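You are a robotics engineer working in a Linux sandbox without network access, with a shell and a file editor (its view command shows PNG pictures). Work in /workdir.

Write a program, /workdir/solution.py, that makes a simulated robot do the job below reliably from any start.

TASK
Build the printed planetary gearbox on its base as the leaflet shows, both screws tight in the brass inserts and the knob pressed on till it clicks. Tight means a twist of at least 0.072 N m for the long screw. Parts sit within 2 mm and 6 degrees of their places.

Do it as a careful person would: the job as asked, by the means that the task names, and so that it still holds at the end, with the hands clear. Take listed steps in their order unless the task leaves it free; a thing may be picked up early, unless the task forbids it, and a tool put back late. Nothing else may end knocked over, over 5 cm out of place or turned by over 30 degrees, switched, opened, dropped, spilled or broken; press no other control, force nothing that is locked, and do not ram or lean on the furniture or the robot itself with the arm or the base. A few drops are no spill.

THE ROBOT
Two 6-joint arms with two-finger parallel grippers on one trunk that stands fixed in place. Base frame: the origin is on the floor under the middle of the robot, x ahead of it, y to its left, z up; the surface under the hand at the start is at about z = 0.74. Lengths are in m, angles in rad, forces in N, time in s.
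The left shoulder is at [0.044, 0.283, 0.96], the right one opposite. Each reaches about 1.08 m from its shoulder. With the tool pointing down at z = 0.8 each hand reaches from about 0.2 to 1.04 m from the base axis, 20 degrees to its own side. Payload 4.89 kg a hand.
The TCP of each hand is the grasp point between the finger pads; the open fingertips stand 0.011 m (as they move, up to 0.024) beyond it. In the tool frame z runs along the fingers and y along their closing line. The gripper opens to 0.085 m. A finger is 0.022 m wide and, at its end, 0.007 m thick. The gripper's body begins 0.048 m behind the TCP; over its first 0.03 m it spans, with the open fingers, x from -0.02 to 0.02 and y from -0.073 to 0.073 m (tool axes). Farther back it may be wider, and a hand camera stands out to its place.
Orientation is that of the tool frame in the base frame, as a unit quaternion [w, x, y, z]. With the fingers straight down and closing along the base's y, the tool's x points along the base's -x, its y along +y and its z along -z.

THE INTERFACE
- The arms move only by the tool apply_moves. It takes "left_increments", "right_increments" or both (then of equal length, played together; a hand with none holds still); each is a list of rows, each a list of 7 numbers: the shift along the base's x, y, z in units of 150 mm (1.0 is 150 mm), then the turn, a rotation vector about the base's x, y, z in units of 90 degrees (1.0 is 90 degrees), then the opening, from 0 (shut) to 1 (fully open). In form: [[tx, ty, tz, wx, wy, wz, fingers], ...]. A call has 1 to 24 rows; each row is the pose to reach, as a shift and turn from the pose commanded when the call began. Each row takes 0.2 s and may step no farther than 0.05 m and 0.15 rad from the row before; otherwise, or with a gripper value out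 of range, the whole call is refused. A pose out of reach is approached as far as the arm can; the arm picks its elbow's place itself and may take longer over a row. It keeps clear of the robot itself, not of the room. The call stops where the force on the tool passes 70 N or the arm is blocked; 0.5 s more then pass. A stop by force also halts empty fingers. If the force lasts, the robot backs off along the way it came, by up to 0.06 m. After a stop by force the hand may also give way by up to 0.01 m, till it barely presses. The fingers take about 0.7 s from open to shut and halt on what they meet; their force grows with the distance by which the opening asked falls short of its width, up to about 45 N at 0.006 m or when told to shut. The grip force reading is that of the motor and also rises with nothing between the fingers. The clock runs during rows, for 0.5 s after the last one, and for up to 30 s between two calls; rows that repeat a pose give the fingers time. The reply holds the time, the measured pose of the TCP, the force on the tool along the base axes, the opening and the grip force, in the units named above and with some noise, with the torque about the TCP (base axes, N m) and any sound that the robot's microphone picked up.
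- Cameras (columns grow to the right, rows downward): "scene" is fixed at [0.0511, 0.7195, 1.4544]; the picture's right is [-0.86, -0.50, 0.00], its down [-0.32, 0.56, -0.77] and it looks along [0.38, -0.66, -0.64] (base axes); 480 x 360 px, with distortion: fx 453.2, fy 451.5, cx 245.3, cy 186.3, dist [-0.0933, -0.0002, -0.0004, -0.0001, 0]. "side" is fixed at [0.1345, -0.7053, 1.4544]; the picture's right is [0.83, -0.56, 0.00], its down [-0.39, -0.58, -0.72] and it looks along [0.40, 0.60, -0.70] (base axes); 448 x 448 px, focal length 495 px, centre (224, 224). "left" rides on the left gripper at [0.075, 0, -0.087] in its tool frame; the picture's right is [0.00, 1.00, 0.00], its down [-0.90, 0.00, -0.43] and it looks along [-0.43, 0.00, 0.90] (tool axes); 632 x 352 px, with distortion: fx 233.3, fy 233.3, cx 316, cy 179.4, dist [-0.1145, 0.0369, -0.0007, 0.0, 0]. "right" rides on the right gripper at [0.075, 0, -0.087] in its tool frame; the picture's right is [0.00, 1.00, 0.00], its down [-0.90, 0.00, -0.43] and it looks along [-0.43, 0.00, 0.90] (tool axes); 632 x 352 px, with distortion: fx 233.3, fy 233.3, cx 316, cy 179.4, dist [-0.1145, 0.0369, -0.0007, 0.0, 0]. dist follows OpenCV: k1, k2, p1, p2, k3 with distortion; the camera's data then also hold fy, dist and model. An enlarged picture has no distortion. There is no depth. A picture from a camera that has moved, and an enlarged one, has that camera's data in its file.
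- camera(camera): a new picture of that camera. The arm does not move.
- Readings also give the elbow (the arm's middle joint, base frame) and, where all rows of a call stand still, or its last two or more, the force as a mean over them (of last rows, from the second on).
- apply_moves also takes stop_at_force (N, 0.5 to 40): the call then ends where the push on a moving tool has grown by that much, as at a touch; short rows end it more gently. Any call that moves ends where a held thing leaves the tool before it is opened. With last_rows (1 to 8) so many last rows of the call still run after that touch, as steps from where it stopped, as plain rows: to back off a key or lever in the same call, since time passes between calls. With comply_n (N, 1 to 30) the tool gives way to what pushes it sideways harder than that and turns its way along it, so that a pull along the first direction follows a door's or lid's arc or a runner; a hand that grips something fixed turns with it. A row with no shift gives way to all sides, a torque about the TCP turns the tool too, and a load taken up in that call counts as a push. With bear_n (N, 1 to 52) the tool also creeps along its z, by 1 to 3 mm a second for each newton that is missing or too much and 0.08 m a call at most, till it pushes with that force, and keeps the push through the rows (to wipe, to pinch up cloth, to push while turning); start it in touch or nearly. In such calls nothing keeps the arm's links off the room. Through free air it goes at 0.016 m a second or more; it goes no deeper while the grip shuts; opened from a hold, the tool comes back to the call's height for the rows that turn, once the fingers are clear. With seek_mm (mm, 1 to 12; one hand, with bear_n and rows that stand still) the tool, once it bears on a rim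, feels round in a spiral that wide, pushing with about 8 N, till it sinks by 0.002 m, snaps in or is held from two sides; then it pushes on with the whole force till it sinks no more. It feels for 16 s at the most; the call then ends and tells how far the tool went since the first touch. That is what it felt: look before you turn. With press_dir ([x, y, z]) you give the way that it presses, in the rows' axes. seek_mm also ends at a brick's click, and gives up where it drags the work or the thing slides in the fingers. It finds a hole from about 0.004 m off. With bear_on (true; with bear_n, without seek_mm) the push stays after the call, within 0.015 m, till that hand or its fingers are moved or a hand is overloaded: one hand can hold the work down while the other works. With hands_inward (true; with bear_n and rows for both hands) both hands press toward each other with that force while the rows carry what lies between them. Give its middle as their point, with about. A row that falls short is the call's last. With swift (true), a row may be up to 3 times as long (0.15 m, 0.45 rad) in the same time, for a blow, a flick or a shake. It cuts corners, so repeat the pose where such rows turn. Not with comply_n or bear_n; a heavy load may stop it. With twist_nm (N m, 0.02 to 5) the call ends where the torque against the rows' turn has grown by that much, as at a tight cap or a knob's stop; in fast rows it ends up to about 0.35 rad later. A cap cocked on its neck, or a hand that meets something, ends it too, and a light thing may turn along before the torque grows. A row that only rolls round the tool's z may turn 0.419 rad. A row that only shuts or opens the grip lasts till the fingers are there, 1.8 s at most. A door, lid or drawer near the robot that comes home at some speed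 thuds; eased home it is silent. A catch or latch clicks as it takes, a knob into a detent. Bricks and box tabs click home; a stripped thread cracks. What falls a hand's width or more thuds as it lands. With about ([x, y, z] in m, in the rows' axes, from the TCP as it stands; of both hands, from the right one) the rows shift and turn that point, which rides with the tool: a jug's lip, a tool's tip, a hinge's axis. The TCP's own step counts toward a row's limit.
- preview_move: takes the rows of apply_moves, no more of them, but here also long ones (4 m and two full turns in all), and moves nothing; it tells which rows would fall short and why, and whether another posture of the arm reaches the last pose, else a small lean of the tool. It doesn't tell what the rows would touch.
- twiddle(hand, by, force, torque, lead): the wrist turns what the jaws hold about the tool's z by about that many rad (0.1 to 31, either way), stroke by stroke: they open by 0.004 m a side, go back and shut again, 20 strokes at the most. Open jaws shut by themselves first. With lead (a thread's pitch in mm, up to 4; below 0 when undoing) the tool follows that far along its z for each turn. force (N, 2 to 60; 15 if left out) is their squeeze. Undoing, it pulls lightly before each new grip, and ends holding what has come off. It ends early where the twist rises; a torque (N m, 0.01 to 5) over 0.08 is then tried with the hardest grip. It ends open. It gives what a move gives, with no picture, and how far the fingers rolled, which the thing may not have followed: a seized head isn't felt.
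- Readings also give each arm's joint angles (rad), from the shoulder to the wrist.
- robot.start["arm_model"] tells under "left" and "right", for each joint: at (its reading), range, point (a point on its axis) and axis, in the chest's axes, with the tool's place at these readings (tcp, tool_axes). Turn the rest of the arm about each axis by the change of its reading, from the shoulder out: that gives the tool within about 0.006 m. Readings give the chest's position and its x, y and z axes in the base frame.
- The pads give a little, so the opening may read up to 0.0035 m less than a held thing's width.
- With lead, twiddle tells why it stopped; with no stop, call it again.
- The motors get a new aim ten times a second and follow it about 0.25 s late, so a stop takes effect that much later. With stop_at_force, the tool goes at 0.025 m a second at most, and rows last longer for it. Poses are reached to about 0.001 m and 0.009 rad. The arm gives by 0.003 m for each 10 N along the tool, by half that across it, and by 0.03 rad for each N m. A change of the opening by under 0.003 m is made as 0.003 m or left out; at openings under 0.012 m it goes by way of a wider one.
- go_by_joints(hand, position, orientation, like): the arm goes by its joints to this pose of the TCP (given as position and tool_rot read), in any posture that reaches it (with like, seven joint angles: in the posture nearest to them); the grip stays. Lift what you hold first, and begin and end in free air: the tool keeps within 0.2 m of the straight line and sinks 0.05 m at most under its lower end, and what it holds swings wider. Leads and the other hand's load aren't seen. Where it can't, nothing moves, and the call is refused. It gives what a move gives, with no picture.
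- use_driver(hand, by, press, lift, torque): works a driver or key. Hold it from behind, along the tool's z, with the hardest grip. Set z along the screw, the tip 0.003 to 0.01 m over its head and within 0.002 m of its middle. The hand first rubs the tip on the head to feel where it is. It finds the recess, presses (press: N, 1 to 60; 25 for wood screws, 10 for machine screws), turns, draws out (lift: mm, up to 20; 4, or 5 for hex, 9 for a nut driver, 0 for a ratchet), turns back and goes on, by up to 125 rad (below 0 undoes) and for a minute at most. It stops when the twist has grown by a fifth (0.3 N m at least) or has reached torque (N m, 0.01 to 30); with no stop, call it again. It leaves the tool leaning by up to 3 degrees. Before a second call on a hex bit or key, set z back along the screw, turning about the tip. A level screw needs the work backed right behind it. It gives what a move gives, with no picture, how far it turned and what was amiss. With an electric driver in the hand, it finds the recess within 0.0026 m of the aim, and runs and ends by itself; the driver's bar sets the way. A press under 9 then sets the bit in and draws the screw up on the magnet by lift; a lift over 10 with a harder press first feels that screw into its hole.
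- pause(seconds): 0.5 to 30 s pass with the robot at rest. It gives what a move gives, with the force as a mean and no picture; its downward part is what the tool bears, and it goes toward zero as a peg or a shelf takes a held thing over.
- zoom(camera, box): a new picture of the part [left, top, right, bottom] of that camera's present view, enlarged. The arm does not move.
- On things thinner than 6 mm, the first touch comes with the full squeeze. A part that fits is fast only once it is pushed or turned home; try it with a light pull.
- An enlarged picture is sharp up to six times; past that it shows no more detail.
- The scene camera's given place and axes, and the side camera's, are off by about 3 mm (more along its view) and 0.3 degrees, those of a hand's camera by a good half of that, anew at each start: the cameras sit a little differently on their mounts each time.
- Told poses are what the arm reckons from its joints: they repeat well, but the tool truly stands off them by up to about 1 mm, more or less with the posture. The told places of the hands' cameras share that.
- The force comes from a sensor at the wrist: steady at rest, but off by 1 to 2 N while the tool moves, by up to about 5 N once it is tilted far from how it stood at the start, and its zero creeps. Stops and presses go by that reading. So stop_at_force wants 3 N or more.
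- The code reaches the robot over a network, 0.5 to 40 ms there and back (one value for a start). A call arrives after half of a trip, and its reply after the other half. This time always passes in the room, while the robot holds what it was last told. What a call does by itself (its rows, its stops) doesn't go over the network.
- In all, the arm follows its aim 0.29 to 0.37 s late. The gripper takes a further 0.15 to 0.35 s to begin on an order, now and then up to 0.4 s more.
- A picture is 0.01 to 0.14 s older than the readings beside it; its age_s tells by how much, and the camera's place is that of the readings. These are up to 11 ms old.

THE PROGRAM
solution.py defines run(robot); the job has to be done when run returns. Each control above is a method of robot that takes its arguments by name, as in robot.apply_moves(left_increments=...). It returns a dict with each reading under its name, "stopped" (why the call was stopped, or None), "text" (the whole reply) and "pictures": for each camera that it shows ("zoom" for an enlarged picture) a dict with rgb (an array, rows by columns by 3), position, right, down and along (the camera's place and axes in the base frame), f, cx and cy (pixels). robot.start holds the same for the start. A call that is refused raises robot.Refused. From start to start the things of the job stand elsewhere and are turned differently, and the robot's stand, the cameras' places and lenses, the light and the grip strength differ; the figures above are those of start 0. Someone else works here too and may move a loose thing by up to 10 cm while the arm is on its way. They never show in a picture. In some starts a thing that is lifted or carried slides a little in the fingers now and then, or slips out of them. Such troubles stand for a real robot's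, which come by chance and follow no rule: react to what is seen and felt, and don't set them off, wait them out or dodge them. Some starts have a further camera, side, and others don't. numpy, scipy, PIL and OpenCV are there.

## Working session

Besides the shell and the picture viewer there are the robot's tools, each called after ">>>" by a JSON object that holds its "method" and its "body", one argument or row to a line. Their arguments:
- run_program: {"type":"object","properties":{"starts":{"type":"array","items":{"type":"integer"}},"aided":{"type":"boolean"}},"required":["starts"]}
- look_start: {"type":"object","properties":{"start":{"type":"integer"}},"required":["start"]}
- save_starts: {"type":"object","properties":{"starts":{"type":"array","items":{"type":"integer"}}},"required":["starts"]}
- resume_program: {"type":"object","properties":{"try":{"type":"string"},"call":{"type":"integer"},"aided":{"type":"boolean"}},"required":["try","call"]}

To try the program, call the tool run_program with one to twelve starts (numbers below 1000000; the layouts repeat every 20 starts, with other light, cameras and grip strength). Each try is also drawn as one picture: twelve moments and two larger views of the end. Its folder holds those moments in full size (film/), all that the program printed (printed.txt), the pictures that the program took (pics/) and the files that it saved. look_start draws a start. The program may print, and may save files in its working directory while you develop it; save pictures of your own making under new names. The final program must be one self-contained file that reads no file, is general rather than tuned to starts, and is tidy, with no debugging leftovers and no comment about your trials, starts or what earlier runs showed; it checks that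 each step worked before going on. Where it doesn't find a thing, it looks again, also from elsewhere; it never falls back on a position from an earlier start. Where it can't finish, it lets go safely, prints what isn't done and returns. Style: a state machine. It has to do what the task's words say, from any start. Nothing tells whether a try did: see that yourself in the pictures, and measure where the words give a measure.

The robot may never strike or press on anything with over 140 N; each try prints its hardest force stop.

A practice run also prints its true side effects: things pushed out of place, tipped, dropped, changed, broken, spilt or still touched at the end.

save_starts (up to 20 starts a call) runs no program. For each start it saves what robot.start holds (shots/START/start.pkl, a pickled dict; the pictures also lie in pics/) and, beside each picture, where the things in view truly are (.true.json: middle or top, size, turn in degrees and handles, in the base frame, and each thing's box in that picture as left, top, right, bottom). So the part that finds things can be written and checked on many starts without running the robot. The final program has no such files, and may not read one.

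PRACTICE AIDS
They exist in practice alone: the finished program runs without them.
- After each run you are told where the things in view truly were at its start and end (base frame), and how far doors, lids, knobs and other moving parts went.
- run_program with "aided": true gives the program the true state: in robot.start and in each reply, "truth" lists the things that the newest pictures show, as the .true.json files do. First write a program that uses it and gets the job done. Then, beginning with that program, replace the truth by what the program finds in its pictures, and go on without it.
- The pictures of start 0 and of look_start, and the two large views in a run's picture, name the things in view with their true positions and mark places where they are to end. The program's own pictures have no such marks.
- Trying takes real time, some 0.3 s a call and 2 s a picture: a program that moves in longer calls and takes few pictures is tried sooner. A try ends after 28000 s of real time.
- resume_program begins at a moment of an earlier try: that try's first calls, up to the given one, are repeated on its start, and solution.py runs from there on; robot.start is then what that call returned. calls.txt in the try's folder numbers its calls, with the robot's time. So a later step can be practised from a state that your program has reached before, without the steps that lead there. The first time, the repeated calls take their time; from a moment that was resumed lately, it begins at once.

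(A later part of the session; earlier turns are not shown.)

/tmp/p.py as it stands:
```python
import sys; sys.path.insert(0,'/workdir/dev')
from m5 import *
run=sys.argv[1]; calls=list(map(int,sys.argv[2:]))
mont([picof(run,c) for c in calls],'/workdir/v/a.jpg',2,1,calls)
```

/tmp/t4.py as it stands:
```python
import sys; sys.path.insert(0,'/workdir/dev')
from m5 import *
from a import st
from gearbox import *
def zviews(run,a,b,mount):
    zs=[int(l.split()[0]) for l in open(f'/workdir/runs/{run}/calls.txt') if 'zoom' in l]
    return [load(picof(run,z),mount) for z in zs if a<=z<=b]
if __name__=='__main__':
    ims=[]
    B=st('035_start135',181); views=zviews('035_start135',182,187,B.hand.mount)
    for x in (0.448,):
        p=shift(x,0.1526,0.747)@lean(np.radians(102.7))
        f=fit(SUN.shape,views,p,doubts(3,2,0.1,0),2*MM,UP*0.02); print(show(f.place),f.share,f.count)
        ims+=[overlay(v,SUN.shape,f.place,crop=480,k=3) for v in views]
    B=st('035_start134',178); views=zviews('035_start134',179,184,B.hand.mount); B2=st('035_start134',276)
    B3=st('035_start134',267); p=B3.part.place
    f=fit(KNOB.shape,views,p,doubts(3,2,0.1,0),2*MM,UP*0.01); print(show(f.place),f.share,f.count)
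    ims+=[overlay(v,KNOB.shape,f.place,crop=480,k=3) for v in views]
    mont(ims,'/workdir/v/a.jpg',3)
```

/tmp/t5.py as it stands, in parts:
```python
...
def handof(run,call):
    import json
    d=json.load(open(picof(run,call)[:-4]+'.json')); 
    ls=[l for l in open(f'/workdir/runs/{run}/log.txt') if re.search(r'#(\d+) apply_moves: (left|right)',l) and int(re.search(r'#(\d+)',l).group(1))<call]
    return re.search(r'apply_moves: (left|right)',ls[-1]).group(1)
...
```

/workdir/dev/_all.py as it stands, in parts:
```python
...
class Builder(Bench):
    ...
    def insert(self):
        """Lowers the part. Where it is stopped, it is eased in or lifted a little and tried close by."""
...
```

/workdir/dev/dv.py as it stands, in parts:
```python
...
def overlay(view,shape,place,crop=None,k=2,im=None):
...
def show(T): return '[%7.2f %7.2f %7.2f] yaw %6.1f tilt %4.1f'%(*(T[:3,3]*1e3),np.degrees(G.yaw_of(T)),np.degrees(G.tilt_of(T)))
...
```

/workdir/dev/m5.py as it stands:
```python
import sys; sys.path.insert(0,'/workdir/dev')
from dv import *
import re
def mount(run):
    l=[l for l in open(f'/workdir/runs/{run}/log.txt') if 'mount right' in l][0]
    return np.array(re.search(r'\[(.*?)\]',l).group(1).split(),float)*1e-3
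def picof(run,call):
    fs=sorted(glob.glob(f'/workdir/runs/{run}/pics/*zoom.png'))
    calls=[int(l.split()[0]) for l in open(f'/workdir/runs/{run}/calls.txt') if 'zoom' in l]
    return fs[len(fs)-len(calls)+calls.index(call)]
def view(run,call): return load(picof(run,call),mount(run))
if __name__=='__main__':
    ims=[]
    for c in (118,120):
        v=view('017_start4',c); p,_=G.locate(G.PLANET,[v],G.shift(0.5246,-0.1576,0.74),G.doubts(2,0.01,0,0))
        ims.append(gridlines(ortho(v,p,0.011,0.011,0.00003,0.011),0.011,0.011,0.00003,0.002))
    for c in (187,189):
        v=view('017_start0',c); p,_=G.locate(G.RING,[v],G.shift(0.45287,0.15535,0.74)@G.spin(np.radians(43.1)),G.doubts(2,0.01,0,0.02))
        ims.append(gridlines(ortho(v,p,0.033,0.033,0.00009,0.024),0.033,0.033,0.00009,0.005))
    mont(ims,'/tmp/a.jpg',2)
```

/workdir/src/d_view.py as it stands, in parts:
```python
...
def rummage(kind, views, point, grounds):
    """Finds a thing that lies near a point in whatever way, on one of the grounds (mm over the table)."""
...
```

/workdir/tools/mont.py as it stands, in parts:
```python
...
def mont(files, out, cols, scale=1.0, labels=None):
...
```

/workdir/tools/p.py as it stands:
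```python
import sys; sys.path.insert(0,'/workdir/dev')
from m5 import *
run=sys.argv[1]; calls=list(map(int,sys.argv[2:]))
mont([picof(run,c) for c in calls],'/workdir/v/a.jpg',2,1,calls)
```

```bash
cd /workdir; for s in 144 148; do echo "#### $s"; grep -v "^      \|^    [a-z_]* *#" runs/037_start$s/log.txt | grep -v "^    [a-z]" | cut -c1-150; done
```

```text
#### 144
/workdir/runs/037_start144
== survey [the bearing in the base] call 0 t=0 real 0 cpu 0
    <genexpr>      #23 [ 453.85 -428.75  741.22] yaw   65.0 tilt  0.1 share 0.78  moved  0.35 -0.25  1.22
    <genexpr>      #23 [ 453.32 -428.51  741.23] yaw   65.3 tilt  0.1 share 0.74  moved -0.18 -0.01  1.23
    <genexpr>      #23 [ 452.96 -428.79  741.15] yaw  151.8 tilt  0.2 share 0.49  moved -0.54 -0.29  1.15
== choose [the bearing in the base] call 45 t=125 real 210 cpu 52
== pick [the bearing in the base] call 45 t=125 real 211 cpu 52
== carry [the bearing in the base] call 54 t=140 real 226 cpu 52
== insert [the bearing in the base] call 57 t=143 real 232 cpu 53
== release [the bearing in the base] call 66 t=158 real 247 cpu 53
== press [the bearing in the base] call 68 t=162 real 249 cpu 53
== check [the bearing in the base] call 72 t=170 real 259 cpu 53
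== choose [the output carrier] call 74 t=172 real 261 cpu 54
== pick [the output carrier] call 74 t=172 real 261 cpu 54
== carry [the output carrier] call 84 t=186 real 279 cpu 54
== insert [the output carrier] call 87 t=189 real 285 cpu 55
== release [the output carrier] call 90 t=198 real 298 cpu 55
== check [the output carrier] call 92 t=201 real 303 cpu 55
== choose [planet 1 of stage 1] call 94 t=203 real 305 cpu 55
== pick [planet 1 of stage 1] call 94 t=203 real 306 cpu 55
== carry [planet 1 of stage 1] call 103 t=216 real 323 cpu 56
DROP at [ 419.02  -99.48  809.93] yaw  -11.7 tilt  0.2
planet 1 of stage 1: it slipped out of the fingers
== recover [planet 1 of stage 1] call 106 t=223 real 332 cpu 56
== choose [planet 1 of stage 1] call 110 t=229 real 337 cpu 56
== search [planet 1 of stage 1] call 110 t=229 real 337 cpu 56
== choose [planet 1 of stage 1] call 116 t=238 real 353 cpu 60
== pick [planet 1 of stage 1] call 116 t=238 real 353 cpu 60
== carry [planet 1 of stage 1] call 125 t=255 real 373 cpu 61
== insert [planet 1 of stage 1] call 128 t=261 real 383 cpu 62
== release [planet 1 of stage 1] call 134 t=273 real 398 cpu 62
== check [planet 1 of stage 1] call 136 t=276 real 402 cpu 62
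== choose [planet 2 of stage 1] call 138 t=278 real 405 cpu 62
== pick [planet 2 of stage 1] call 138 t=278 real 405 cpu 62
== carry [planet 2 of stage 1] call 149 t=294 real 424 cpu 63
== insert [planet 2 of stage 1] call 152 t=298 real 431 cpu 63
== release [planet 2 of stage 1] call 156 t=307 real 441 cpu 63
== check [planet 2 of stage 1] call 158 t=311 real 445 cpu 63
== choose [planet 3 of stage 1] call 160 t=312 real 448 cpu 63
== pick [planet 3 of stage 1] call 160 t=312 real 449 cpu 64
== carry [planet 3 of stage 1] call 169 t=326 real 465 cpu 65
DROP at [ 429.23 -129.26  809.85] yaw    8.4 tilt  0.2
planet 3 of stage 1: it slipped out of the fingers
== recover [planet 3 of stage 1] call 172 t=332 real 471 cpu 65
== choose [planet 3 of stage 1] call 176 t=338 real 475 cpu 65
== search [planet 3 of stage 1] call 176 t=338 real 475 cpu 65
planet 3 of stage 1: it is not to be seen
== recover [planet 3 of stage 1] call 255 t=524 real 840 cpu 244
== choose [planet 3 of stage 1] call 259 t=559 real 867 cpu 245
== search [planet 3 of stage 1] call 259 t=559 real 867 cpu 245
planet 3 of stage 1: it is not to be seen
== recover [planet 3 of stage 1] call 306 t=683 real 1186 cpu 429
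== choose [planet 3 of stage 1] call 310 t=718 real 1205 cpu 429
== search [planet 3 of stage 1] call 310 t=718 real 1205 cpu 429
== choose [planet 3 of stage 1] call 387 t=897 real 1547 cpu 594
== pick [planet 3 of stage 1] call 387 t=897 real 1548 cpu 595
== carry [planet 3 of stage 1] call 397 t=945 real 1584 cpu 597
== insert [planet 3 of stage 1] call 401 t=953 real 1598 cpu 598
== release [planet 3 of stage 1] call 406 t=964 real 1612 cpu 598
== check [planet 3 of stage 1] call 408 t=968 real 1616 cpu 598
== choose [planet 3 of stage 1] call 410 t=969 real 1618 cpu 598
== finish [planet 3 of stage 1] call 410 t=969 real 1618 cpu 598
== report [planet 3 of stage 1] call 412 t=976 real 1624 cpu 598
The gearbox is built.
END index 5 calls 412 real 1624 cpu 598 mem 395 
#### 148
/workdir/runs/037_start148
== survey [the bearing in the base] call 0 t=0 real 0 cpu 0
    <genexpr>      #23 [ 611.52 -321.39  740.50] yaw   56.4 tilt  0.3 share 0.71  moved  1.52 -0.89  0.50
    <genexpr>      #23 [ 611.13 -321.36  740.47] yaw   56.7 tilt  0.2 share 0.70  moved  1.13 -0.86  0.47
    <genexpr>      #23 [ 611.39 -321.36  740.49] yaw   56.5 tilt  0.2 share 0.71  moved  1.39 -0.86  0.49
== choose [dowel 1] call 46 t=128 real 231 cpu 54
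== pick [dowel 1] call 46 t=128 real 232 cpu 54
== carry [dowel 1] call 55 t=145 real 253 cpu 55
DROP at [ 429.33  -42.11  820.49] yaw  -93.8 tilt  0.1
dowel 1: it slipped out of the fingers
== recover [dowel 1] call 58 t=151 real 258 cpu 55
== choose [dowel 1] call 62 t=157 real 262 cpu 55
== search [dowel 1] call 62 t=157 real 262 cpu 55
    <genexpr>      #68 [ 427.45   14.98  749.85] yaw   -0.0 tilt  0.2 share 0.06  moved -0.61 -0.14 -0.15
    <genexpr>      #68 [ 427.83   12.25  752.26] yaw    0.0 tilt  0.5 share 0.09  moved  0.77  0.13  0.26
    <genexpr>      #68 [ 427.53   13.40  755.98] yaw    0.0 tilt  0.6 share 0.06  moved  0.47  0.28 -0.02
    <genexpr>      #68 [ 426.95   15.39  759.84] yaw   -0.0 tilt  7.3 share 0.13  moved -0.57 -0.27 -0.20
    <genexpr>      #68 [ 427.31   17.63  758.38] yaw   -0.1 tilt 17.7 share 0.14  moved -0.75  0.74  0.12
    <genexpr>      #68 [ 428.22   17.07  760.27] yaw    0.0 tilt 15.9 share 0.11  moved -0.02  0.35  0.05
    <genexpr>      #68 [ 427.42   14.91  759.93] yaw   -0.0 tilt  8.1 share 0.12  moved  0.08 -0.75 -0.14
    <genexpr>      #68 [ 471.03  -31.25  750.05] yaw   -0.0 tilt  0.4 share 0.05  moved -0.57  0.04  0.05
    <genexpr>      #68 [ 469.31  -32.22  757.86] yaw   -0.0 tilt  0.2 share 0.08  moved -0.29  0.08 -0.14
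    <genexpr>      #68 [ 469.74  -32.31  759.83] yaw    0.0 tilt  1.0 share 0.06  moved  1.13 -0.02 -0.17
    <genexpr>      #68 [ 474.08  -32.10  758.15] yaw    0.1 tilt 24.1 share 0.26  moved  0.21  0.07 -0.36
    <genexpr>      #68 [ 474.48  -32.27  762.14] yaw    0.1 tilt 25.8 share 0.17  moved  0.44 -0.10 -0.45
    <genexpr>      #68 [ 472.74  -33.50  766.33] yaw    0.0 tilt 24.1 share 0.18  moved -0.09 -0.11 -0.18
    <genexpr>      #68 [ 472.51  -34.22  766.96] yaw   -0.0 tilt 23.6 share 0.12  moved -0.15 -0.82  0.49
    <genexpr>      #93 [ 472.16  -30.54  749.66] yaw    0.0 tilt  0.9 share 0.06  moved  0.56  0.76 -0.34
    <genexpr>      #93 [ 470.81  -33.82  755.95] yaw   -0.0 tilt  0.3 share 0.06  moved  0.21 -0.53 -0.05
    <genexpr>      #93 [ 469.46  -33.46  752.15] yaw    0.0 tilt  0.4 share 0.06  moved -0.15 -0.16  0.15
    <genexpr>      #93 [ 471.95  -31.87  757.94] yaw   -0.0 tilt  8.2 share 0.18  moved -0.19  0.14 -0.12
    <genexpr>      #93 [ 473.69  -31.37  758.60] yaw    0.1 tilt 17.6 share 0.13  moved  0.32 -0.25  0.33
    <genexpr>      #93 [ 472.18  -32.42  762.08] yaw    0.0 tilt  7.8 share 0.15  moved  0.04 -0.58  0.03
    <genexpr>      #93 [ 473.67  -31.15  762.84] yaw    0.0 tilt 18.8 share 0.17  moved  0.13 -0.03  0.51
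    <genexpr>      #105 [ 434.33 -175.08  745.98] yaw   -0.0 tilt  0.3 share 0.06  moved -0.11 -0.04 -0.02
    <genexpr>      #105 [ 432.67 -171.84  745.91] yaw   -0.0 tilt  0.5 share 0.07  moved -0.77  0.20 -0.09
    <genexpr>      #105 [ 432.89 -172.44  747.94] yaw   -0.0 tilt  0.5 share 0.05  moved -0.54 -0.40 -0.06
    <genexpr>      #105 [ 436.41 -174.00  766.35] yaw   -0.1 tilt 22.3 share 0.07  moved -0.13  0.17 -0.10
    <genexpr>      #105 [ 436.78 -174.39  764.59] yaw   -0.1 tilt 26.0 share 0.09  moved -0.27  0.31 -0.01
    <genexpr>      #105 [ 436.57 -175.01  770.45] yaw   -0.1 tilt 25.3 share 0.14  moved -0.48  0.03 -0.15
    <genexpr>      #105 [ 433.74 -174.55  763.93] yaw    0.0 tilt  9.0 share 0.14  moved  0.02 -0.05 -0.14
    <genexpr>      #111 [ 427.91   14.94  749.94] yaw   -0.0 tilt  0.0 share 0.03  moved -0.15 -0.18 -0.06
    <genexpr>      #111 [ 430.17   13.13  749.39] yaw    0.0 tilt  0.4 share 0.08  moved  0.11  0.01 -0.61
    <genexpr>      #111 [ 431.08   12.79  761.92] yaw    0.0 tilt  0.8 share 0.07  moved  1.02 -0.33 -0.08
    <genexpr>      #111 [ 426.23   17.18  764.40] yaw    0.1 tilt 25.5 share 0.16  moved -0.09  0.15 -0.19
    <genexpr>      #111 [ 427.09   15.59  761.81] yaw    0.0 tilt  9.8 share 0.17  moved -0.26 -0.24 -0.27
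    <genexpr>      #111 [ 429.61   17.71  762.47] yaw    0.0 tilt 22.6 share 0.12  moved  0.32  0.66  0.01
    <genexpr>      #111 [ 428.23   17.00  757.97] yaw   -0.1 tilt 18.6 share 0.17  moved -0.54  0.12 -0.34
    <genexpr>      #111 [ 471.62  -31.85  750.52] yaw    0.0 tilt  0.5 share 0.06  moved  0.02 -0.56  0.52
    <genexpr>      #111 [ 471.95  -31.57  757.69] yaw    0.0 tilt  0.5 share 0.11  moved -0.65 -0.27 -0.31
    <genexpr>      #111 [ 471.13  -30.58  755.83] yaw   -0.0 tilt  0.3 share 0.08  moved  0.53 -0.28 -0.17
    <genexpr>      #111 [ 473.73  -33.38  759.32] yaw   -0.1 tilt 26.2 share 0.19  moved  0.39 -0.17  0.74
    <genexpr>      #111 [ 472.63  -32.86  758.95] yaw    0.1 tilt 24.0 share 0.11  moved -0.54  0.35  0.41
    <genexpr>      #111 [ 473.57  -32.98  764.45] yaw    0.1 tilt 22.1 share 0.13  moved  0.21 -0.28  0.02
    <genexpr>      #111 [ 474.30  -32.62  758.12] yaw   -0.1 tilt 24.9 share 0.19  moved  0.95  0.42 -0.41
    <genexpr>      #117 [ 428.14   14.86  750.41] yaw   -0.0 tilt  0.5 share 0.10  moved  0.08 -0.26  0.41
    <genexpr>      #117 [ 425.54   13.74  758.07] yaw   -0.0 tilt  0.6 share 0.09  moved  0.48 -0.38  0.07
    <genexpr>      #117 [ 425.66   14.87  762.13] yaw    0.0 tilt  0.2 share 0.10  moved -0.40 -0.25  0.13
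    <genexpr>      #117 [ 428.03   17.40  759.62] yaw   -0.0 tilt 17.3 share 0.15  moved -0.03  0.51 -0.65
    <genexpr>      #117 [ 428.17   17.94  757.89] yaw    0.0 tilt 15.7 share 0.17  moved  0.11  1.22 -0.32
    <genexpr>      #117 [ 427.87   16.98  766.37] yaw   -0.0 tilt 18.9 share 0.12  moved -0.19 -0.08  0.04
    <genexpr>      #117 [ 428.26   17.03  759.93] yaw   -0.0 tilt 15.9 share 0.14  moved  0.02  0.31 -0.29
    <genexpr>      #117 [ 471.79  -30.70  749.74] yaw    0.0 tilt  0.4 share 0.07  moved  0.19  0.60 -0.26
    <genexpr>      #117 [ 469.52  -31.29  762.27] yaw    0.0 tilt  0.3 share 0.12  moved -0.09 -0.00  0.27
    <genexpr>      #117 [ 469.95  -31.76  749.17] yaw   -0.0 tilt  0.8 share 0.15  moved  1.34  0.53 -0.83
    <genexpr>      #117 [ 474.07  -32.47  760.08] yaw    0.1 tilt 25.9 share 0.20  moved  0.03 -0.14 -0.54
    <genexpr>      #117 [ 474.16  -32.22  758.61] yaw   -0.0 tilt 25.1 share 0.17  moved  0.29  0.12  0.06
    <genexpr>      #117 [ 473.78  -32.53  760.71] yaw    0.1 tilt 25.6 share 0.19  moved -0.26 -0.36  0.12
    <genexpr>      #117 [ 474.06  -32.36  759.96] yaw   -0.0 tilt 24.4 share 0.19  moved  0.18 -0.19  1.44
    <genexpr>      #123 [ 428.68   14.47  750.01] yaw    0.0 tilt  0.2 share 0.09  moved  0.62 -0.65  0.01
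    <genexpr>      #123 [ 430.57   13.09  753.44] yaw   -0.0 tilt  0.3 share 0.10  moved  0.50 -0.03 -0.56
    <genexpr>      #123 [ 428.47   14.65  751.63] yaw   -0.0 tilt  0.5 share 0.09  moved -0.59  0.53 -0.37
    <genexpr>      #123 [ 429.08   16.63  762.03] yaw    0.0 tilt 19.8 share 0.15  moved -0.04 -0.26 -0.33
    <genexpr>      #123 [ 427.92   15.25  764.09] yaw    0.0 tilt  7.0 share 0.16  moved  0.39 -0.41  0.05
    <genexpr>      #123 [ 427.23   15.40  762.34] yaw    0.0 tilt  8.2 share 0.24  moved -0.11 -0.26  0.28
    <genexpr>      #123 [ 428.40   14.88  758.07] yaw   -0.0 tilt  8.1 share 0.17  moved -0.20  0.48  0.00
    <genexpr>      #123 [ 471.13  -30.67  749.90] yaw    0.0 tilt  0.3 share 0.09  moved -0.47  0.62 -0.10
    <genexpr>      #123 [ 470.00  -31.11  751.62] yaw    0.0 tilt  1.0 share 0.09  moved  0.40 -0.82 -0.38
    <genexpr>      #123 [ 469.68  -29.06  750.30] yaw   -0.0 tilt  0.5 share 0.12  moved  0.08  0.23  0.30
    <genexpr>      #123 [ 473.08  -33.00  766.29] yaw    0.1 tilt 25.4 share 0.25  moved -0.26  0.21 -0.30
    <genexpr>      #123 [ 473.34  -33.38  764.88] yaw   -0.0 tilt 24.7 share 0.18  moved  0.17 -0.17  0.34
    <genexpr>      #123 [ 473.21  -32.81  760.31] yaw   -0.1 tilt 22.6 share 0.20  moved  0.03  0.24 -0.17
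    <genexpr>      #123 [ 473.35  -32.82  759.27] yaw   -0.1 tilt 22.2 share 0.18  moved  0.34  0.22  0.83
== choose [dowel 1] call 123 t=293 real 454 cpu 104
== pick [dowel 1] call 123 t=293 real 468 cpu 117
dowel 1: it is not where it was
== recover [dowel 1] call 127 t=318 real 485 cpu 117
== choose [dowel 1] call 131 t=324 real 489 cpu 117
== search [dowel 1] call 131 t=324 real 489 cpu 117
    <genexpr>      #137 [ 428.27   13.96  750.01] yaw   -0.0 tilt  0.5 share 0.03  moved  0.21 -1.16  0.01
    <genexpr>      #137 [ 427.88   16.05  762.25] yaw   -0.0 tilt  0.0 share 0.09  moved -0.18 -0.07  0.25
    <genexpr>      #137 [ 425.76   16.15  757.97] yaw   -0.0 tilt  0.3 share 0.05  moved  0.70  0.03 -0.03
    <genexpr>      #137 [ 428.25   14.55  758.06] yaw   -0.0 tilt  5.8 share 0.12  moved  0.73 -0.21  0.03
    <genexpr>      #137 [ 428.76   17.15  758.82] yaw   -0.0 tilt 13.8 share 0.12  moved  0.17  0.78  0.66
    <genexpr>      #137 [ 426.81   17.69  764.54] yaw   -0.2 tilt 24.8 share 0.16  moved -0.73  0.13 -0.01
    <genexpr>      #137 [ 428.81   16.45  760.17] yaw    0.0 tilt 14.0 share 0.12  moved  0.04  0.08 -0.00
    <genexpr>      #160 [ 428.12   14.90  749.87] yaw    0.0 tilt  0.1 share 0.02  moved  0.06 -0.22 -0.13
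    <genexpr>      #160 [ 428.85   13.39  749.96] yaw   -0.0 tilt  0.4 share 0.08  moved -0.21  0.27 -0.04
    <genexpr>      #160 [ 429.32   13.38  762.03] yaw    0.0 tilt  0.5 share 0.06  moved  0.26  0.26  0.03
    <genexpr>      #160 [ 425.76   17.41  764.40] yaw   -0.0 tilt 25.9 share 0.16  moved -0.56  0.38 -0.19
    <genexpr>      #160 [ 426.26   15.51  761.47] yaw   -0.0 tilt 10.3 share 0.19  moved -1.08 -0.33 -0.61
    <genexpr>      #160 [ 428.75   16.66  758.55] yaw   -0.0 tilt 21.1 share 0.16  moved -0.36 -0.39  0.13
    <genexpr>      #160 [ 429.23   17.06  760.07] yaw    0.0 tilt 22.2 share 0.11  moved -0.06  0.01 -0.39
    <genexpr>      #160 [ 471.89  -31.11  749.96] yaw   -0.0 tilt  0.1 share 0.06  moved  0.29  0.18 -0.04
    <genexpr>      #160 [ 472.47  -31.86  757.86] yaw   -0.0 tilt  0.5 share 0.12  moved -0.13 -0.56 -0.14
    <genexpr>      #160 [ 472.58  -31.64  756.24] yaw    0.0 tilt  0.6 share 0.09  moved -1.02 -0.35  0.24
    <genexpr>      #160 [ 473.59  -33.23  760.11] yaw   -0.1 tilt 26.1 share 0.22  moved  0.25 -0.02  1.53
    <genexpr>      #160 [ 471.78  -31.75  768.05] yaw    0.1 tilt 22.7 share 0.18  moved -1.74  1.11 -0.49
    <genexpr>      #160 [ 474.05  -33.29  758.54] yaw   -0.1 tilt 24.5 share 0.13  moved  0.87 -0.08  0.01
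    <genexpr>      #160 [ 473.54  -33.11  764.70] yaw    0.1 tilt 22.1 share 0.12  moved  0.18 -0.41  0.26
    <genexpr>      #166 [ 429.34   15.95  750.01] yaw    0.0 tilt  0.7 share 0.02  moved  1.28  0.83  0.01
    <genexpr>      #166 [ 430.53   16.00  762.61] yaw    0.0 tilt  0.5 share 0.10  moved -0.53 -0.12  0.61
    <genexpr>      #166 [ 426.83   15.13  759.90] yaw   -0.0 tilt  0.4 share 0.07  moved  0.77  0.01 -0.10
    <genexpr>      #166 [ 428.57   16.21  757.84] yaw   -0.0 tilt 12.1 share 0.16  moved -0.21  0.02 -0.29
    <genexpr>      #166 [ 428.78   17.13  763.04] yaw   -0.0 tilt 15.1 share 0.17  moved  0.01  0.59 -1.17
    <genexpr>      #166 [ 428.69   16.72  759.60] yaw   -0.0 tilt 13.6 share 0.15  moved  0.09  0.35  1.45
    <genexpr>      #166 [ 428.90   16.34  759.95] yaw    0.0 tilt 13.5 share 0.12  moved  0.12 -0.03 -0.23
    <genexpr>      #172 [ 428.67   14.70  749.67] yaw   -0.0 tilt  0.3 share 0.10  moved  0.61 -0.42 -0.33
    <genexpr>      #172 [ 430.12   12.63  753.71] yaw   -0.0 tilt  0.1 share 0.10  moved  0.06 -0.49 -0.29
    <genexpr>      #172 [ 428.17   14.89  755.92] yaw   -0.0 tilt  0.6 share 0.11  moved  0.11 -0.23 -0.08
    <genexpr>      #172 [ 427.44   15.76  761.53] yaw    0.0 tilt  8.4 share 0.19  moved  0.10  0.11 -0.54
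    <genexpr>      #172 [ 428.74   17.30  760.43] yaw   -0.1 tilt 19.8 share 0.18  moved -0.38  0.42  0.06
    <genexpr>      #172 [ 430.43   15.80  764.30] yaw    0.0 tilt 20.3 share 0.19  moved  0.43 -0.02 -0.06
    <genexpr>      #172 [ 427.30   16.35  767.02] yaw    0.0 tilt  9.9 share 0.18  moved -0.05  0.51  0.93
    <genexpr>      #172 [ 471.53  -30.53  750.17] yaw    0.0 tilt  0.6 share 0.10  moved -0.07  0.76  0.17
    <genexpr>      #172 [ 470.01  -30.51  754.05] yaw   -0.0 tilt  0.7 share 0.09  moved  0.40 -1.22  0.05
    <genexpr>      #172 [ 475.06  -29.30  762.59] yaw   -0.0 tilt  0.8 share 0.11  moved  0.45  0.99  0.59
    <genexpr>      #172 [ 473.36  -32.70  762.10] yaw   -0.1 tilt 24.2 share 0.19  moved  0.19  0.51 -0.44
    <genexpr>      #172 [ 472.92  -32.44  767.46] yaw   -0.1 tilt 25.1 share 0.22  moved -0.42  0.77  0.88
    <genexpr>      #172 [ 473.38  -32.71  758.90] yaw   -0.1 tilt 22.1 share 0.16  moved  0.37  0.34  0.46
    <genexpr>      #172 [ 472.82  -32.33  762.71] yaw   -0.0 tilt 23.0 share 0.18  moved -0.36  0.72  0.23
== choose [dowel 1] call 172 t=411 real 610 cpu 149
== pick [dowel 1] call 172 t=411 real 621 cpu 160
dowel 1: the fingers did not close on it
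== recover [dowel 1] call 179 t=447 real 650 cpu 161
== choose [dowel 1] call 183 t=452 real 655 cpu 161
== search [dowel 1] call 183 t=452 real 655 cpu 161
    <genexpr>      #189 [ 428.39   15.24  750.00] yaw   -0.0 tilt  0.2 share 0.04  moved  0.33  0.12  0.00
    <genexpr>      #189 [ 429.86   15.14  762.45] yaw   -0.0 tilt  1.6 share 0.13  moved -1.20 -0.98  0.45
    <genexpr>      #189 [ 424.79   16.08  757.84] yaw   -0.0 tilt  0.4 share 0.11  moved -0.28 -0.04 -0.16
    <genexpr>      #189 [ 428.41   16.04  757.72] yaw   -0.0 tilt 13.0 share 0.14  moved -0.19 -0.32 -0.44
    <genexpr>      #189 [ 429.72   16.92  761.55] yaw    0.1 tilt 14.9 share 0.15  moved  1.12  0.38 -0.64
    <genexpr>      #189 [ 426.65   18.27  769.45] yaw   -0.1 tilt 26.9 share 0.14  moved -0.89  0.54  0.83
    <genexpr>      #189 [ 427.99   17.79  764.04] yaw    0.1 tilt 24.1 share 0.21  moved  0.80  0.40 -0.47
    <genexpr>      #212 [ 429.14   14.24  750.01] yaw    0.0 tilt  0.9 share 0.05  moved  1.08 -0.88  0.01
    <genexpr>      #212 [ 428.94   19.10  752.31] yaw   -0.0 tilt  0.6 share 0.13  moved -0.12  0.98  0.31
    <genexpr>      #212 [ 427.15   19.34  756.24] yaw   -0.0 tilt  1.2 share 0.10  moved -0.91  1.22  0.24
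    <genexpr>      #212 [ 430.37   15.77  759.46] yaw   -0.2 tilt 24.2 share 0.20  moved -0.13  1.18  0.92
    <genexpr>      #212 [ 430.45   14.91  757.73] yaw    0.1 tilt 15.6 share 0.19  moved  0.97 -0.92 -0.49
    <genexpr>      #212 [ 430.44   16.64  763.14] yaw    0.1 tilt 18.0 share 0.22  moved  0.96  0.46 -1.13
    <genexpr>      #212 [ 430.59   15.92  764.96] yaw    0.1 tilt 16.7 share 0.16  moved  1.11 -0.09  0.72
== choose [dowel 1] call 212 t=512 real 737 cpu 182
== pick [dowel 1] call 212 t=512 real 746 cpu 190
== carry [dowel 1] call 221 t=542 real 771 cpu 192
== insert [dowel 1] call 225 t=550 real 783 cpu 192
== release [dowel 1] call 229 t=559 real 794 cpu 192
== check [dowel 1] call 231 t=563 real 798 cpu 192
== choose [dowel 2] call 235 t=568 real 804 cpu 192
== pick [dowel 2] call 235 t=568 real 804 cpu 192
== carry [dowel 2] call 244 t=583 real 824 cpu 193
DROP at [ 445.56 -155.81  821.51] yaw  -93.8 tilt  0.2
dowel 2: it slipped out of the fingers
== recover [dowel 2] call 247 t=588 real 829 cpu 193
== choose [dowel 2] call 251 t=594 real 833 cpu 193
== search [dowel 2] call 251 t=594 real 833 cpu 193
    <genexpr>      #257 [ 434.50 -174.91  746.28] yaw   -0.0 tilt  0.3 share 0.05  moved  0.06  0.13  0.28
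    <genexpr>      #257 [ 435.58 -172.72  745.27] yaw   -0.0 tilt  0.3 share 0.06  moved  0.14 -0.68 -0.73
    <genexpr>      #257 [ 431.90 -176.25  762.13] yaw   -0.0 tilt  0.2 share 0.06  moved  0.46 -0.20  0.13
    <genexpr>      #257 [ 435.00 -176.96  764.59] yaw    0.0 tilt 22.3 share 0.11  moved -0.31  0.19  0.14
    <genexpr>      #257 [ 436.17 -173.89  763.88] yaw   -0.1 tilt 16.9 share 0.09  moved  0.13  0.44 -0.38
    <genexpr>      #257 [ 435.62 -176.97  772.59] yaw    0.1 tilt 24.2 share 0.12  moved  0.13  0.34  0.04
    <genexpr>      #257 [ 435.32 -174.70  774.94] yaw    0.1 tilt 18.8 share 0.31  moved -0.88 -0.55  0.60
    <genexpr>      #257 [ 432.32 -210.15  745.90] yaw    0.0 tilt  0.2 share 0.07  moved  0.20 -0.18 -0.10
    <genexpr>      #257 [ 434.66 -209.38  766.05] yaw    0.0 tilt  0.6 share 0.10  moved -0.46  0.58  0.05
    <genexpr>      #257 [ 434.80 -208.70  767.95] yaw    0.0 tilt  0.6 share 0.07  moved -0.32  0.27 -0.05
    <genexpr>      #257 [ 430.92 -213.01  764.96] yaw    0.1 tilt 17.4 share 0.09  moved -0.84 -1.45  0.74
    <genexpr>      #257 [ 435.15 -210.38  764.74] yaw    0.0 tilt 23.2 share 0.11  moved  0.76 -0.07  0.28
    <genexpr>      #257 [ 433.41 -210.22  766.20] yaw    0.0 tilt 15.3 share 0.12  moved -0.30  0.10 -0.03
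    <genexpr>      #257 [ 434.54 -209.97  764.45] yaw    0.0 tilt 22.7 share 0.06  moved  0.14  0.17 -0.00
== choose [dowel 2] call 257 t=604 real 853 cpu 203
== pick [dowel 2] call 257 t=604 real 864 cpu 211
dowel 2: the fingers did not close on it
== recover [dowel 2] call 265 t=639 real 894 cpu 213
== choose [dowel 2] call 269 t=645 real 901 cpu 213
== search [dowel 2] call 269 t=645 real 901 cpu 213
    <genexpr>      #275 [ 434.63 -175.30  745.51] yaw    0.0 tilt  0.6 share 0.08  moved  0.19 -0.26 -0.49
    <genexpr>      #275 [ 434.53 -175.18  768.13] yaw   -0.0 tilt  0.6 share 0.07  moved  0.10 -1.14  0.13
    <genexpr>      #275 [ 433.81 -174.69  746.46] yaw   -0.0 tilt  0.8 share 0.09  moved  0.37  0.35  0.46
    <genexpr>      #275 [ 435.54 -175.75  768.19] yaw   -0.0 tilt 14.1 share 0.16  moved -0.32 -0.35  0.01
    <genexpr>      #275 [ 437.37 -173.76  770.98] yaw   -0.0 tilt 26.4 share 0.15  moved  0.50  0.24  0.37
    <genexpr>      #275 [ 436.51 -175.08  764.53] yaw    0.1 tilt 20.7 share 0.12  moved -0.04  0.14  0.15
    <genexpr>      #275 [ 436.56 -175.74  764.24] yaw   -0.1 tilt 21.2 share 0.09  moved  0.01 -0.17 -0.16
== choose [dowel 2] call 275 t=656 real 920 cpu 220
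== pick [dowel 2] call 275 t=656 real 927 cpu 227
== carry [dowel 2] call 285 t=687 real 959 cpu 229
== insert [dowel 2] call 289 t=696 real 979 cpu 229
== release [dowel 2] call 294 t=707 real 998 cpu 229
== check [dowel 2] call 296 t=710 real 1002 cpu 229
== choose [dowel 2] call 298 t=712 real 1004 cpu 229
== finish [dowel 2] call 298 t=712 real 1004 cpu 229
== report [dowel 2] call 300 t=718 real 1011 cpu 229
The gearbox is built.
END index 2 calls 300 real 1011 cpu 229 mem 388 
```

```bash
cd /workdir && awk '/DROP at \[ 429.23/{f=1} f' runs/037_start144/log.txt | grep -v "^      " | awk '/rummage/{ if ($(NF-4)+0>0.3) print; next} {print}' | cut -c1-135 | head -60; python3 tools/p.py 037_start144 178 180 182 | tail -1
```

```text
DROP at [ 429.23 -129.26  809.85] yaw    8.4 tilt  0.2
planet 3 of stage 1: it slipped out of the fingers
== recover [planet 3 of stage 1] call 172 t=332 real 471 cpu 65
== choose [planet 3 of stage 1] call 176 t=338 real 475 cpu 65
== search [planet 3 of stage 1] call 176 t=338 real 475 cpu 65
    inspect        #182 [ 437.12 -127.45  775.27] yaw  -14.9 tilt 86.8 share 0.19  moved  7.91  1.70 -3.23
    inspect        #207 [ 538.19 -351.56  746.94] yaw  -96.2 tilt 72.3 share 0.25  moved  2.19  6.63 -1.56
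    inspect        #213 [ 538.36 -352.79  748.53] yaw  -97.1 tilt 88.7 share 0.23  moved  3.36  3.71  0.03
    inspect        #219 [ 535.37 -364.57  749.51] yaw   83.2 tilt 91.5 share 0.29  moved -7.13  5.43  1.01
    inspect        #225 [ 537.54 -347.83  747.07] yaw  -96.5 tilt 67.4 share 0.22  moved  1.04 -6.33 -1.43
    inspect        #231 [ 529.94 -356.69  748.00] yaw   -1.5 tilt 90.0 share 0.37  moved -20.06 -1.69 -0.50
    inspect        #237 [ 529.93 -356.60  749.08] yaw   -9.2 tilt 91.2 share 0.35  moved  8.43 -7.60  0.58
    inspect        #243 [ 395.67 -112.77  781.24] yaw -157.4 tilt  0.9 share 0.88  moved -15.55 -0.29 -7.26
    inspect        #249 [ 397.23 -155.52  757.82] yaw   74.4 tilt 106.3 share 0.14  moved -12.78 -7.17 -20.68
    inspect        #249 [ 425.03 -155.99  772.31] yaw   -0.1 tilt  4.7 share 0.13  moved -4.18 -7.64 -6.19
    inspect        #249 [ 434.91 -141.70  750.26] yaw   -7.2 tilt 71.1 share 0.23  moved -13.50  6.65 -28.24
    inspect        #249 [ 395.87 -112.81  781.08] yaw  118.0 tilt  2.0 share 0.84  moved -14.14 16.34  2.58
    inspect        #249 [ 413.70 -119.42  777.25] yaw  -74.7 tilt 51.6 share 0.14  moved -15.51  9.73 -1.25
    inspect        #249 [ 446.89 -113.18  740.75] yaw  -59.0 tilt 27.2 share 0.09  moved -1.53 15.96 -37.75
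    inspect        #249 [ 418.09  -99.61  780.91] yaw    7.8 tilt  0.4 share 0.87  moved  8.08 10.34  2.41
    inspect        #249 [ 418.05  -99.56  780.90] yaw -135.3 tilt  0.5 share 0.90  moved -11.17 10.39  2.40
    inspect        #249 [ 445.25  -96.90  752.80] yaw  -56.7 tilt 32.7 share 0.09  moved -3.16 13.05 -25.70
    inspect        #255 [ 363.95 -168.92  747.81] yaw   79.9 tilt 67.2 share 0.11  moved -8.86  1.16 -40.69
    inspect        #255 [ 391.68 -156.14  747.54] yaw -112.6 tilt 68.8 share 0.19  moved -0.33 13.94 -40.96
    inspect        #255 [ 424.08 -168.66  737.49] yaw  -99.5 tilt 18.6 share 0.15  moved 12.87  1.42 -51.01
    inspect        #255 [ 432.16 -171.07  739.58] yaw    0.1 tilt  9.1 share 0.14  moved  1.75 -0.99 -48.92
    inspect        #255 [ 429.71 -171.52  740.46] yaw  -19.5 tilt 33.5 share 0.17  moved -19.91 -1.44 -48.04
    inspect        #255 [ 360.79 -154.24  740.36] yaw   40.0 tilt 23.5 share 0.19  moved  7.18 -3.36 -48.14
    inspect        #255 [ 362.28 -151.09  740.99] yaw    0.1 tilt  9.5 share 0.15  moved -10.53 -0.20 -47.51
    inspect        #255 [ 393.64 -159.96  751.28] yaw   -0.5 tilt 17.2 share 0.07  moved  1.63 -9.08 -37.22
    inspect        #255 [ 424.42 -156.52  768.02] yaw    0.0 tilt  2.8 share 0.14  moved 13.21 -5.63 -20.48
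    inspect        #255 [ 425.63 -137.40  757.15] yaw  -58.9 tilt 15.4 share 0.27  moved -4.78 13.48 -31.35
    inspect        #255 [ 431.39 -158.05  748.04] yaw  -17.2 tilt 68.3 share 0.25  moved -18.22 -7.16 -40.46
    inspect        #255 [ 456.89 -160.22  746.14] yaw    0.0 tilt  0.3 share 0.02  moved -11.93 -9.34 -42.36
    inspect        #255 [ 356.69 -122.96  747.40] yaw  161.9 tilt 67.4 share 0.16  moved  3.07  8.72 -41.10
    inspect        #255 [ 388.08 -127.02  753.39] yaw -159.2 tilt 30.0 share 0.21  moved 15.27  4.66 -35.11
    inspect        #255 [ 396.20 -112.98  780.24] yaw   80.2 tilt  2.0 share 0.95  moved  4.18 18.70 -8.26
    inspect        #255 [ 409.04 -120.17  788.44] yaw -177.0 tilt 67.0 share 0.25  moved -2.17 11.51 -0.06
    inspect        #255 [ 431.91 -144.45  758.15] yaw  140.1 tilt 32.7 share 0.20  moved  1.50 -12.77 -30.35
    inspect        #255 [ 450.57 -135.65  745.22] yaw  168.1 tilt 97.2 share 0.21  moved  0.96 -3.96 -43.28
    inspect        #255 [ 463.39 -134.26  750.71] yaw  165.1 tilt 111.6 share 0.21  moved -5.42 -2.58 -37.79
    inspect        #255 [ 365.72 -113.31  743.77] yaw   23.7 tilt 51.1 share 0.20  moved 12.10 -0.83 -44.73
    inspect        #255 [ 371.97 -115.58  737.68] yaw    0.0 tilt  3.6 share 0.31  moved -0.85 -3.10 -50.82
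    inspect        #255 [ 396.27 -112.91  780.21] yaw   -0.1 tilt  2.3 share 0.93  moved  4.26 -0.43 -8.29
    inspect        #255 [ 396.24 -112.94  780.22] yaw  136.4 tilt  2.2 share 0.94  moved -14.97 -0.46 -8.28
    inspect        #255 [ 419.14 -100.20  780.16] yaw -174.8 tilt  3.6 share 0.90  moved -11.27 12.29 -8.34
    inspect        #255 [ 440.61 -106.58  774.30] yaw  -17.1 tilt 70.7 share 0.25  moved -9.00  5.90 -14.20
    inspect        #255 [ 462.77 -111.20  749.35] yaw  163.4 tilt 70.7 share 0.13  moved -6.04  1.29 -39.15
    inspect        #255 [ 363.75  -97.07  750.55] yaw    0.6 tilt 87.0 share 0.24  moved 10.14 -3.79 -37.95
    inspect        #255 [ 375.28 -102.46  739.76] yaw  -98.5 tilt 31.5 share 0.27  moved  2.46 -9.18 -48.74
    inspect        #255 [ 395.13  -85.82  756.95] yaw   -9.9 tilt  4.7 share 0.30  moved  3.12  7.47 -31.55
    inspect        #255 [ 419.09 -100.14  780.16] yaw   -4.8 tilt  3.3 share 0.92  moved  7.87 -6.86 -8.34
    inspect        #255 [ 419.07 -100.13  780.11] yaw  -59.3 tilt  3.1 share 0.89  moved -11.34 -6.84 -8.39
    inspect        #255 [ 437.69 -101.49  757.65] yaw   99.6 tilt 26.1 share 0.26  moved -11.92 -8.20 -30.85
    inspect        #255 [ 460.75  -80.94  738.50] yaw -159.5 tilt 15.7 share 0.11  moved -8.06 12.35 -50.00
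    inspect        #255 [ 360.01  -61.74  746.22] yaw   -5.4 tilt 87.0 share 0.17  moved  6.40 12.34 -42.28
    inspect        #255 [ 380.96  -78.43  743.70] yaw  -99.7 tilt 36.6 share 0.22  moved  8.15 -4.34 -44.80
    inspect        #255 [ 394.90  -87.70  757.40] yaw   99.9 tilt 13.4 share 0.31  moved  2.89 -13.61 -31.10
    inspect        #255 [ 409.99  -78.38  776.65] yaw   69.2 tilt 64.6 share 0.14  moved -1.22 -4.29 -11.85
    inspect        #255 [ 438.74  -80.24  759.03] yaw  -99.4 tilt 55.8 share 0.14  moved  8.33 -6.16 -29.47
```

```bash
cd /workdir && grep -n "#38[0-9]\|#39[0-9]\|plan" runs/037_start144/log.txt | grep -v "^[0-9]*:      " | tail -14 | cut -c1-140; awk '/call 310 /{f=1} f' runs/037_start144/log.txt | grep "inspect" | awk '{for(i=1;i<=NF;i++) if($i=="share" && $(i+1)>0.33 && $(i+1)<0.8) print}' | cut -c1-100 | head
```

```text
650:== choose [planet 3 of stage 1] call 387 t=897 real 1547 cpu 594
651:    plan right [ 551.91 -358.61  766.22] yaw   -4.7 tilt 61.5 part [ 529.97 -356.82  748.99] yaw   -2.1 tilt 90.1
652:== pick [planet 3 of stage 1] call 387 t=897 real 1548 cpu 595
655:    measure_part   #391 [ 530.18 -356.70  747.94] yaw   -1.9 tilt 88.9 share 0.42  moved  0.21  0.12 -1.05
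656:    measure_part   #391 [ 542.14 -357.64  748.16] yaw  175.5 tilt 91.2 share 0.40  moved  6.18 -0.33 -0.81
657:    measure_part   #391 [ 530.19 -356.69  747.94] yaw   -1.9 tilt 88.9 share 0.51  moved  0.01  0.00 -0.00
668:    grasp          #397 [ 530.23 -356.28  787.94] yaw   -4.3 tilt 89.5 share 0.61  in tool -0.28 -0.04 -0.20 
669:== carry [planet 3 of stage 1] call 397 t=945 real 1584 cpu 597
675:== insert [planet 3 of stage 1] call 401 t=953 real 1598 cpu 598
686:== release [planet 3 of stage 1] call 406 t=964 real 1612 cpu 598
691:== check [planet 3 of stage 1] call 408 t=968 real 1616 cpu 598
695:== choose [planet 3 of stage 1] call 410 t=969 real 1618 cpu 598
696:== finish [planet 3 of stage 1] call 410 t=969 real 1618 cpu 598
700:== report [planet 3 of stage 1] call 412 t=976 real 1624 cpu 598
    inspect        #357 [ 529.97 -356.82  748.99] yaw   -2.1 tilt 90.1 share 0.38  moved -6.53 -15.3
```

View /workdir/v/a.jpg

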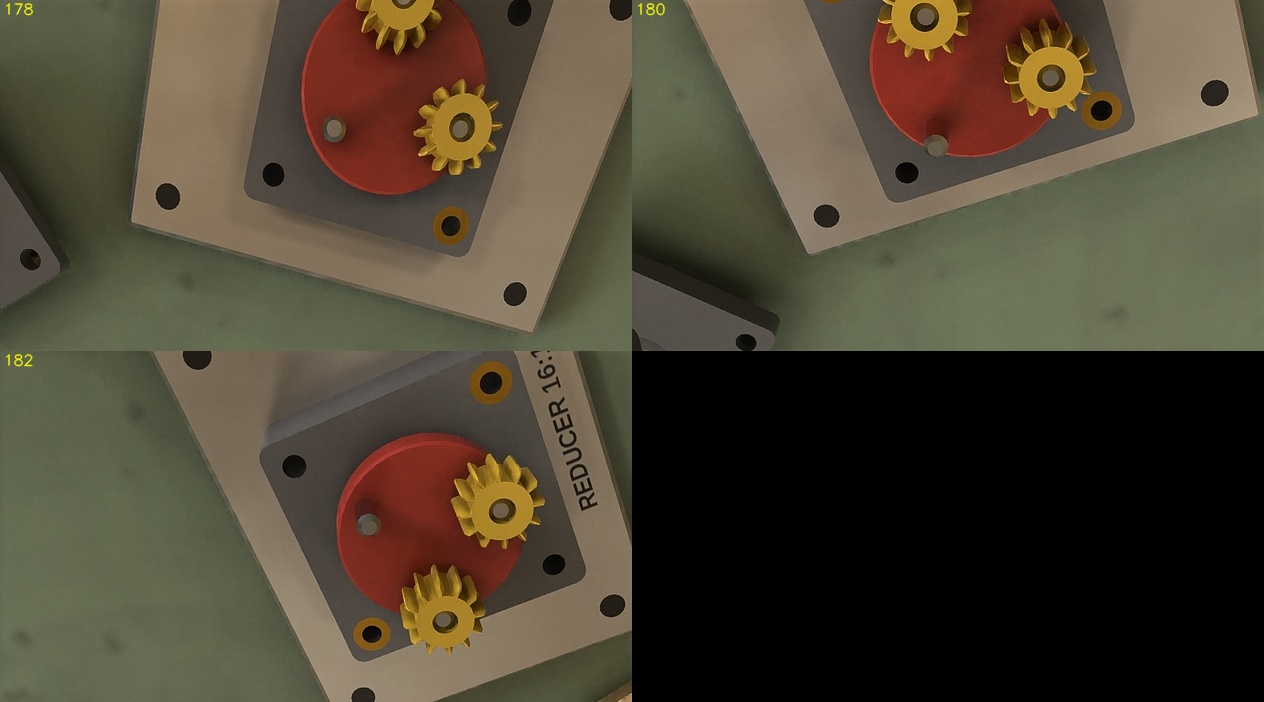

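```bash
cd /workdir && cat /tmp/t5.py | head -30; cat > /tmp/t16.py <<'E'
import sys; sys.path.insert(0,'/tmp')
from t5 import *
import gearbox as G
run='037_start144'; B=st(run,387); ims=[]
for call in (231,207,219):
    hand=getattr(B,handof(run,call)); views=zviews(run,call-5,call,hand.mount)
    f=rummage(PLANET,views,np.array([0.536,-0.357,0.749]),[0]); print(show(f.place),f.share,f.count)
    ims+=[overlay(v,PLANET.shape,f.place,crop=300,k=2) for v in views]
mont(ims,'/workdir/v/a.jpg',3)
E
python3 /tmp/t16.py
```

```text
import sys; sys.path.insert(0,'/tmp')
from t4 import *
import re,time
def cases(run,kindname):
    out=[]; cur=None
    for l in open(f'/workdir/runs/{run}/log.txt'):
        if l.startswith('=='): cur=l
        m=re.match(r'\s+inspect\s+#(\d+) \[(.*?)\].*tilt\s+(\S+) share (\S+)\s+moved(.*)',l)
        if m and kindname in cur:
            p=np.array(m.group(2).split(),float)-np.array(m.group(5).split(),float)
            out.append((int(m.group(1)),p*1e-3,float(m.group(3)),float(m.group(4))))
    return out
def handof(run,call):
    import json
    d=json.load(open(picof(run,call)[:-4]+'.json')); 
    ls=[l for l in open(f'/workdir/runs/{run}/log.txt') if re.search(r'#(\d+) apply_moves: (left|right)',l) and int(re.search(r'#(\d+)',l).group(1))<call]
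    return re.search(r'apply_moves: (left|right)',ls[-1]).group(1)
sets=[('035_start135','sun gear',SUN,(187,211,223,235,265,285,333)),('035_start134','knob',KNOB,(184,207,225,237,243,261)),('035_start133','output carrier',OUTPUT_CARRIER,(91,)),('035_start134','output carrier',OUTPUT_CARRIER,(99,)),('035_start135','output carrier',OUTPUT_CARRIER,(96,)),('035_start130','cover',COVER,(182,442))]
for run,name,kind,calls in (sets if __name__=="__main__" else []):
    B=st(run,300)
    for call,p,tilt,share in cases(run,name):
        if call not in calls: continue
        views=zviews(run,call-5,call,getattr(B,handof(run,call)).mount); t=time.time()
        f=rummage(kind,views,p,[round((p[2]-TABLE-kind.width/2)*1e3)])
        print(run,name,call,p[:2],'was %.0f %.2f'%(tilt,share),'->',show(f.place),'%.2f'%f.share,f.count,'%.0fs'%(time.time()-t),flush=True)
[ 541.91 -357.82  747.90] yaw  167.1 tilt 89.6 0.37943181363969214 216
[ 537.98 -352.82  748.22] yaw  -95.0 tilt 88.3 0.2998587600920999 218
[ 529.97 -356.73  749.22] yaw   -0.0 tilt 89.7 0.4473358044314176 215
```

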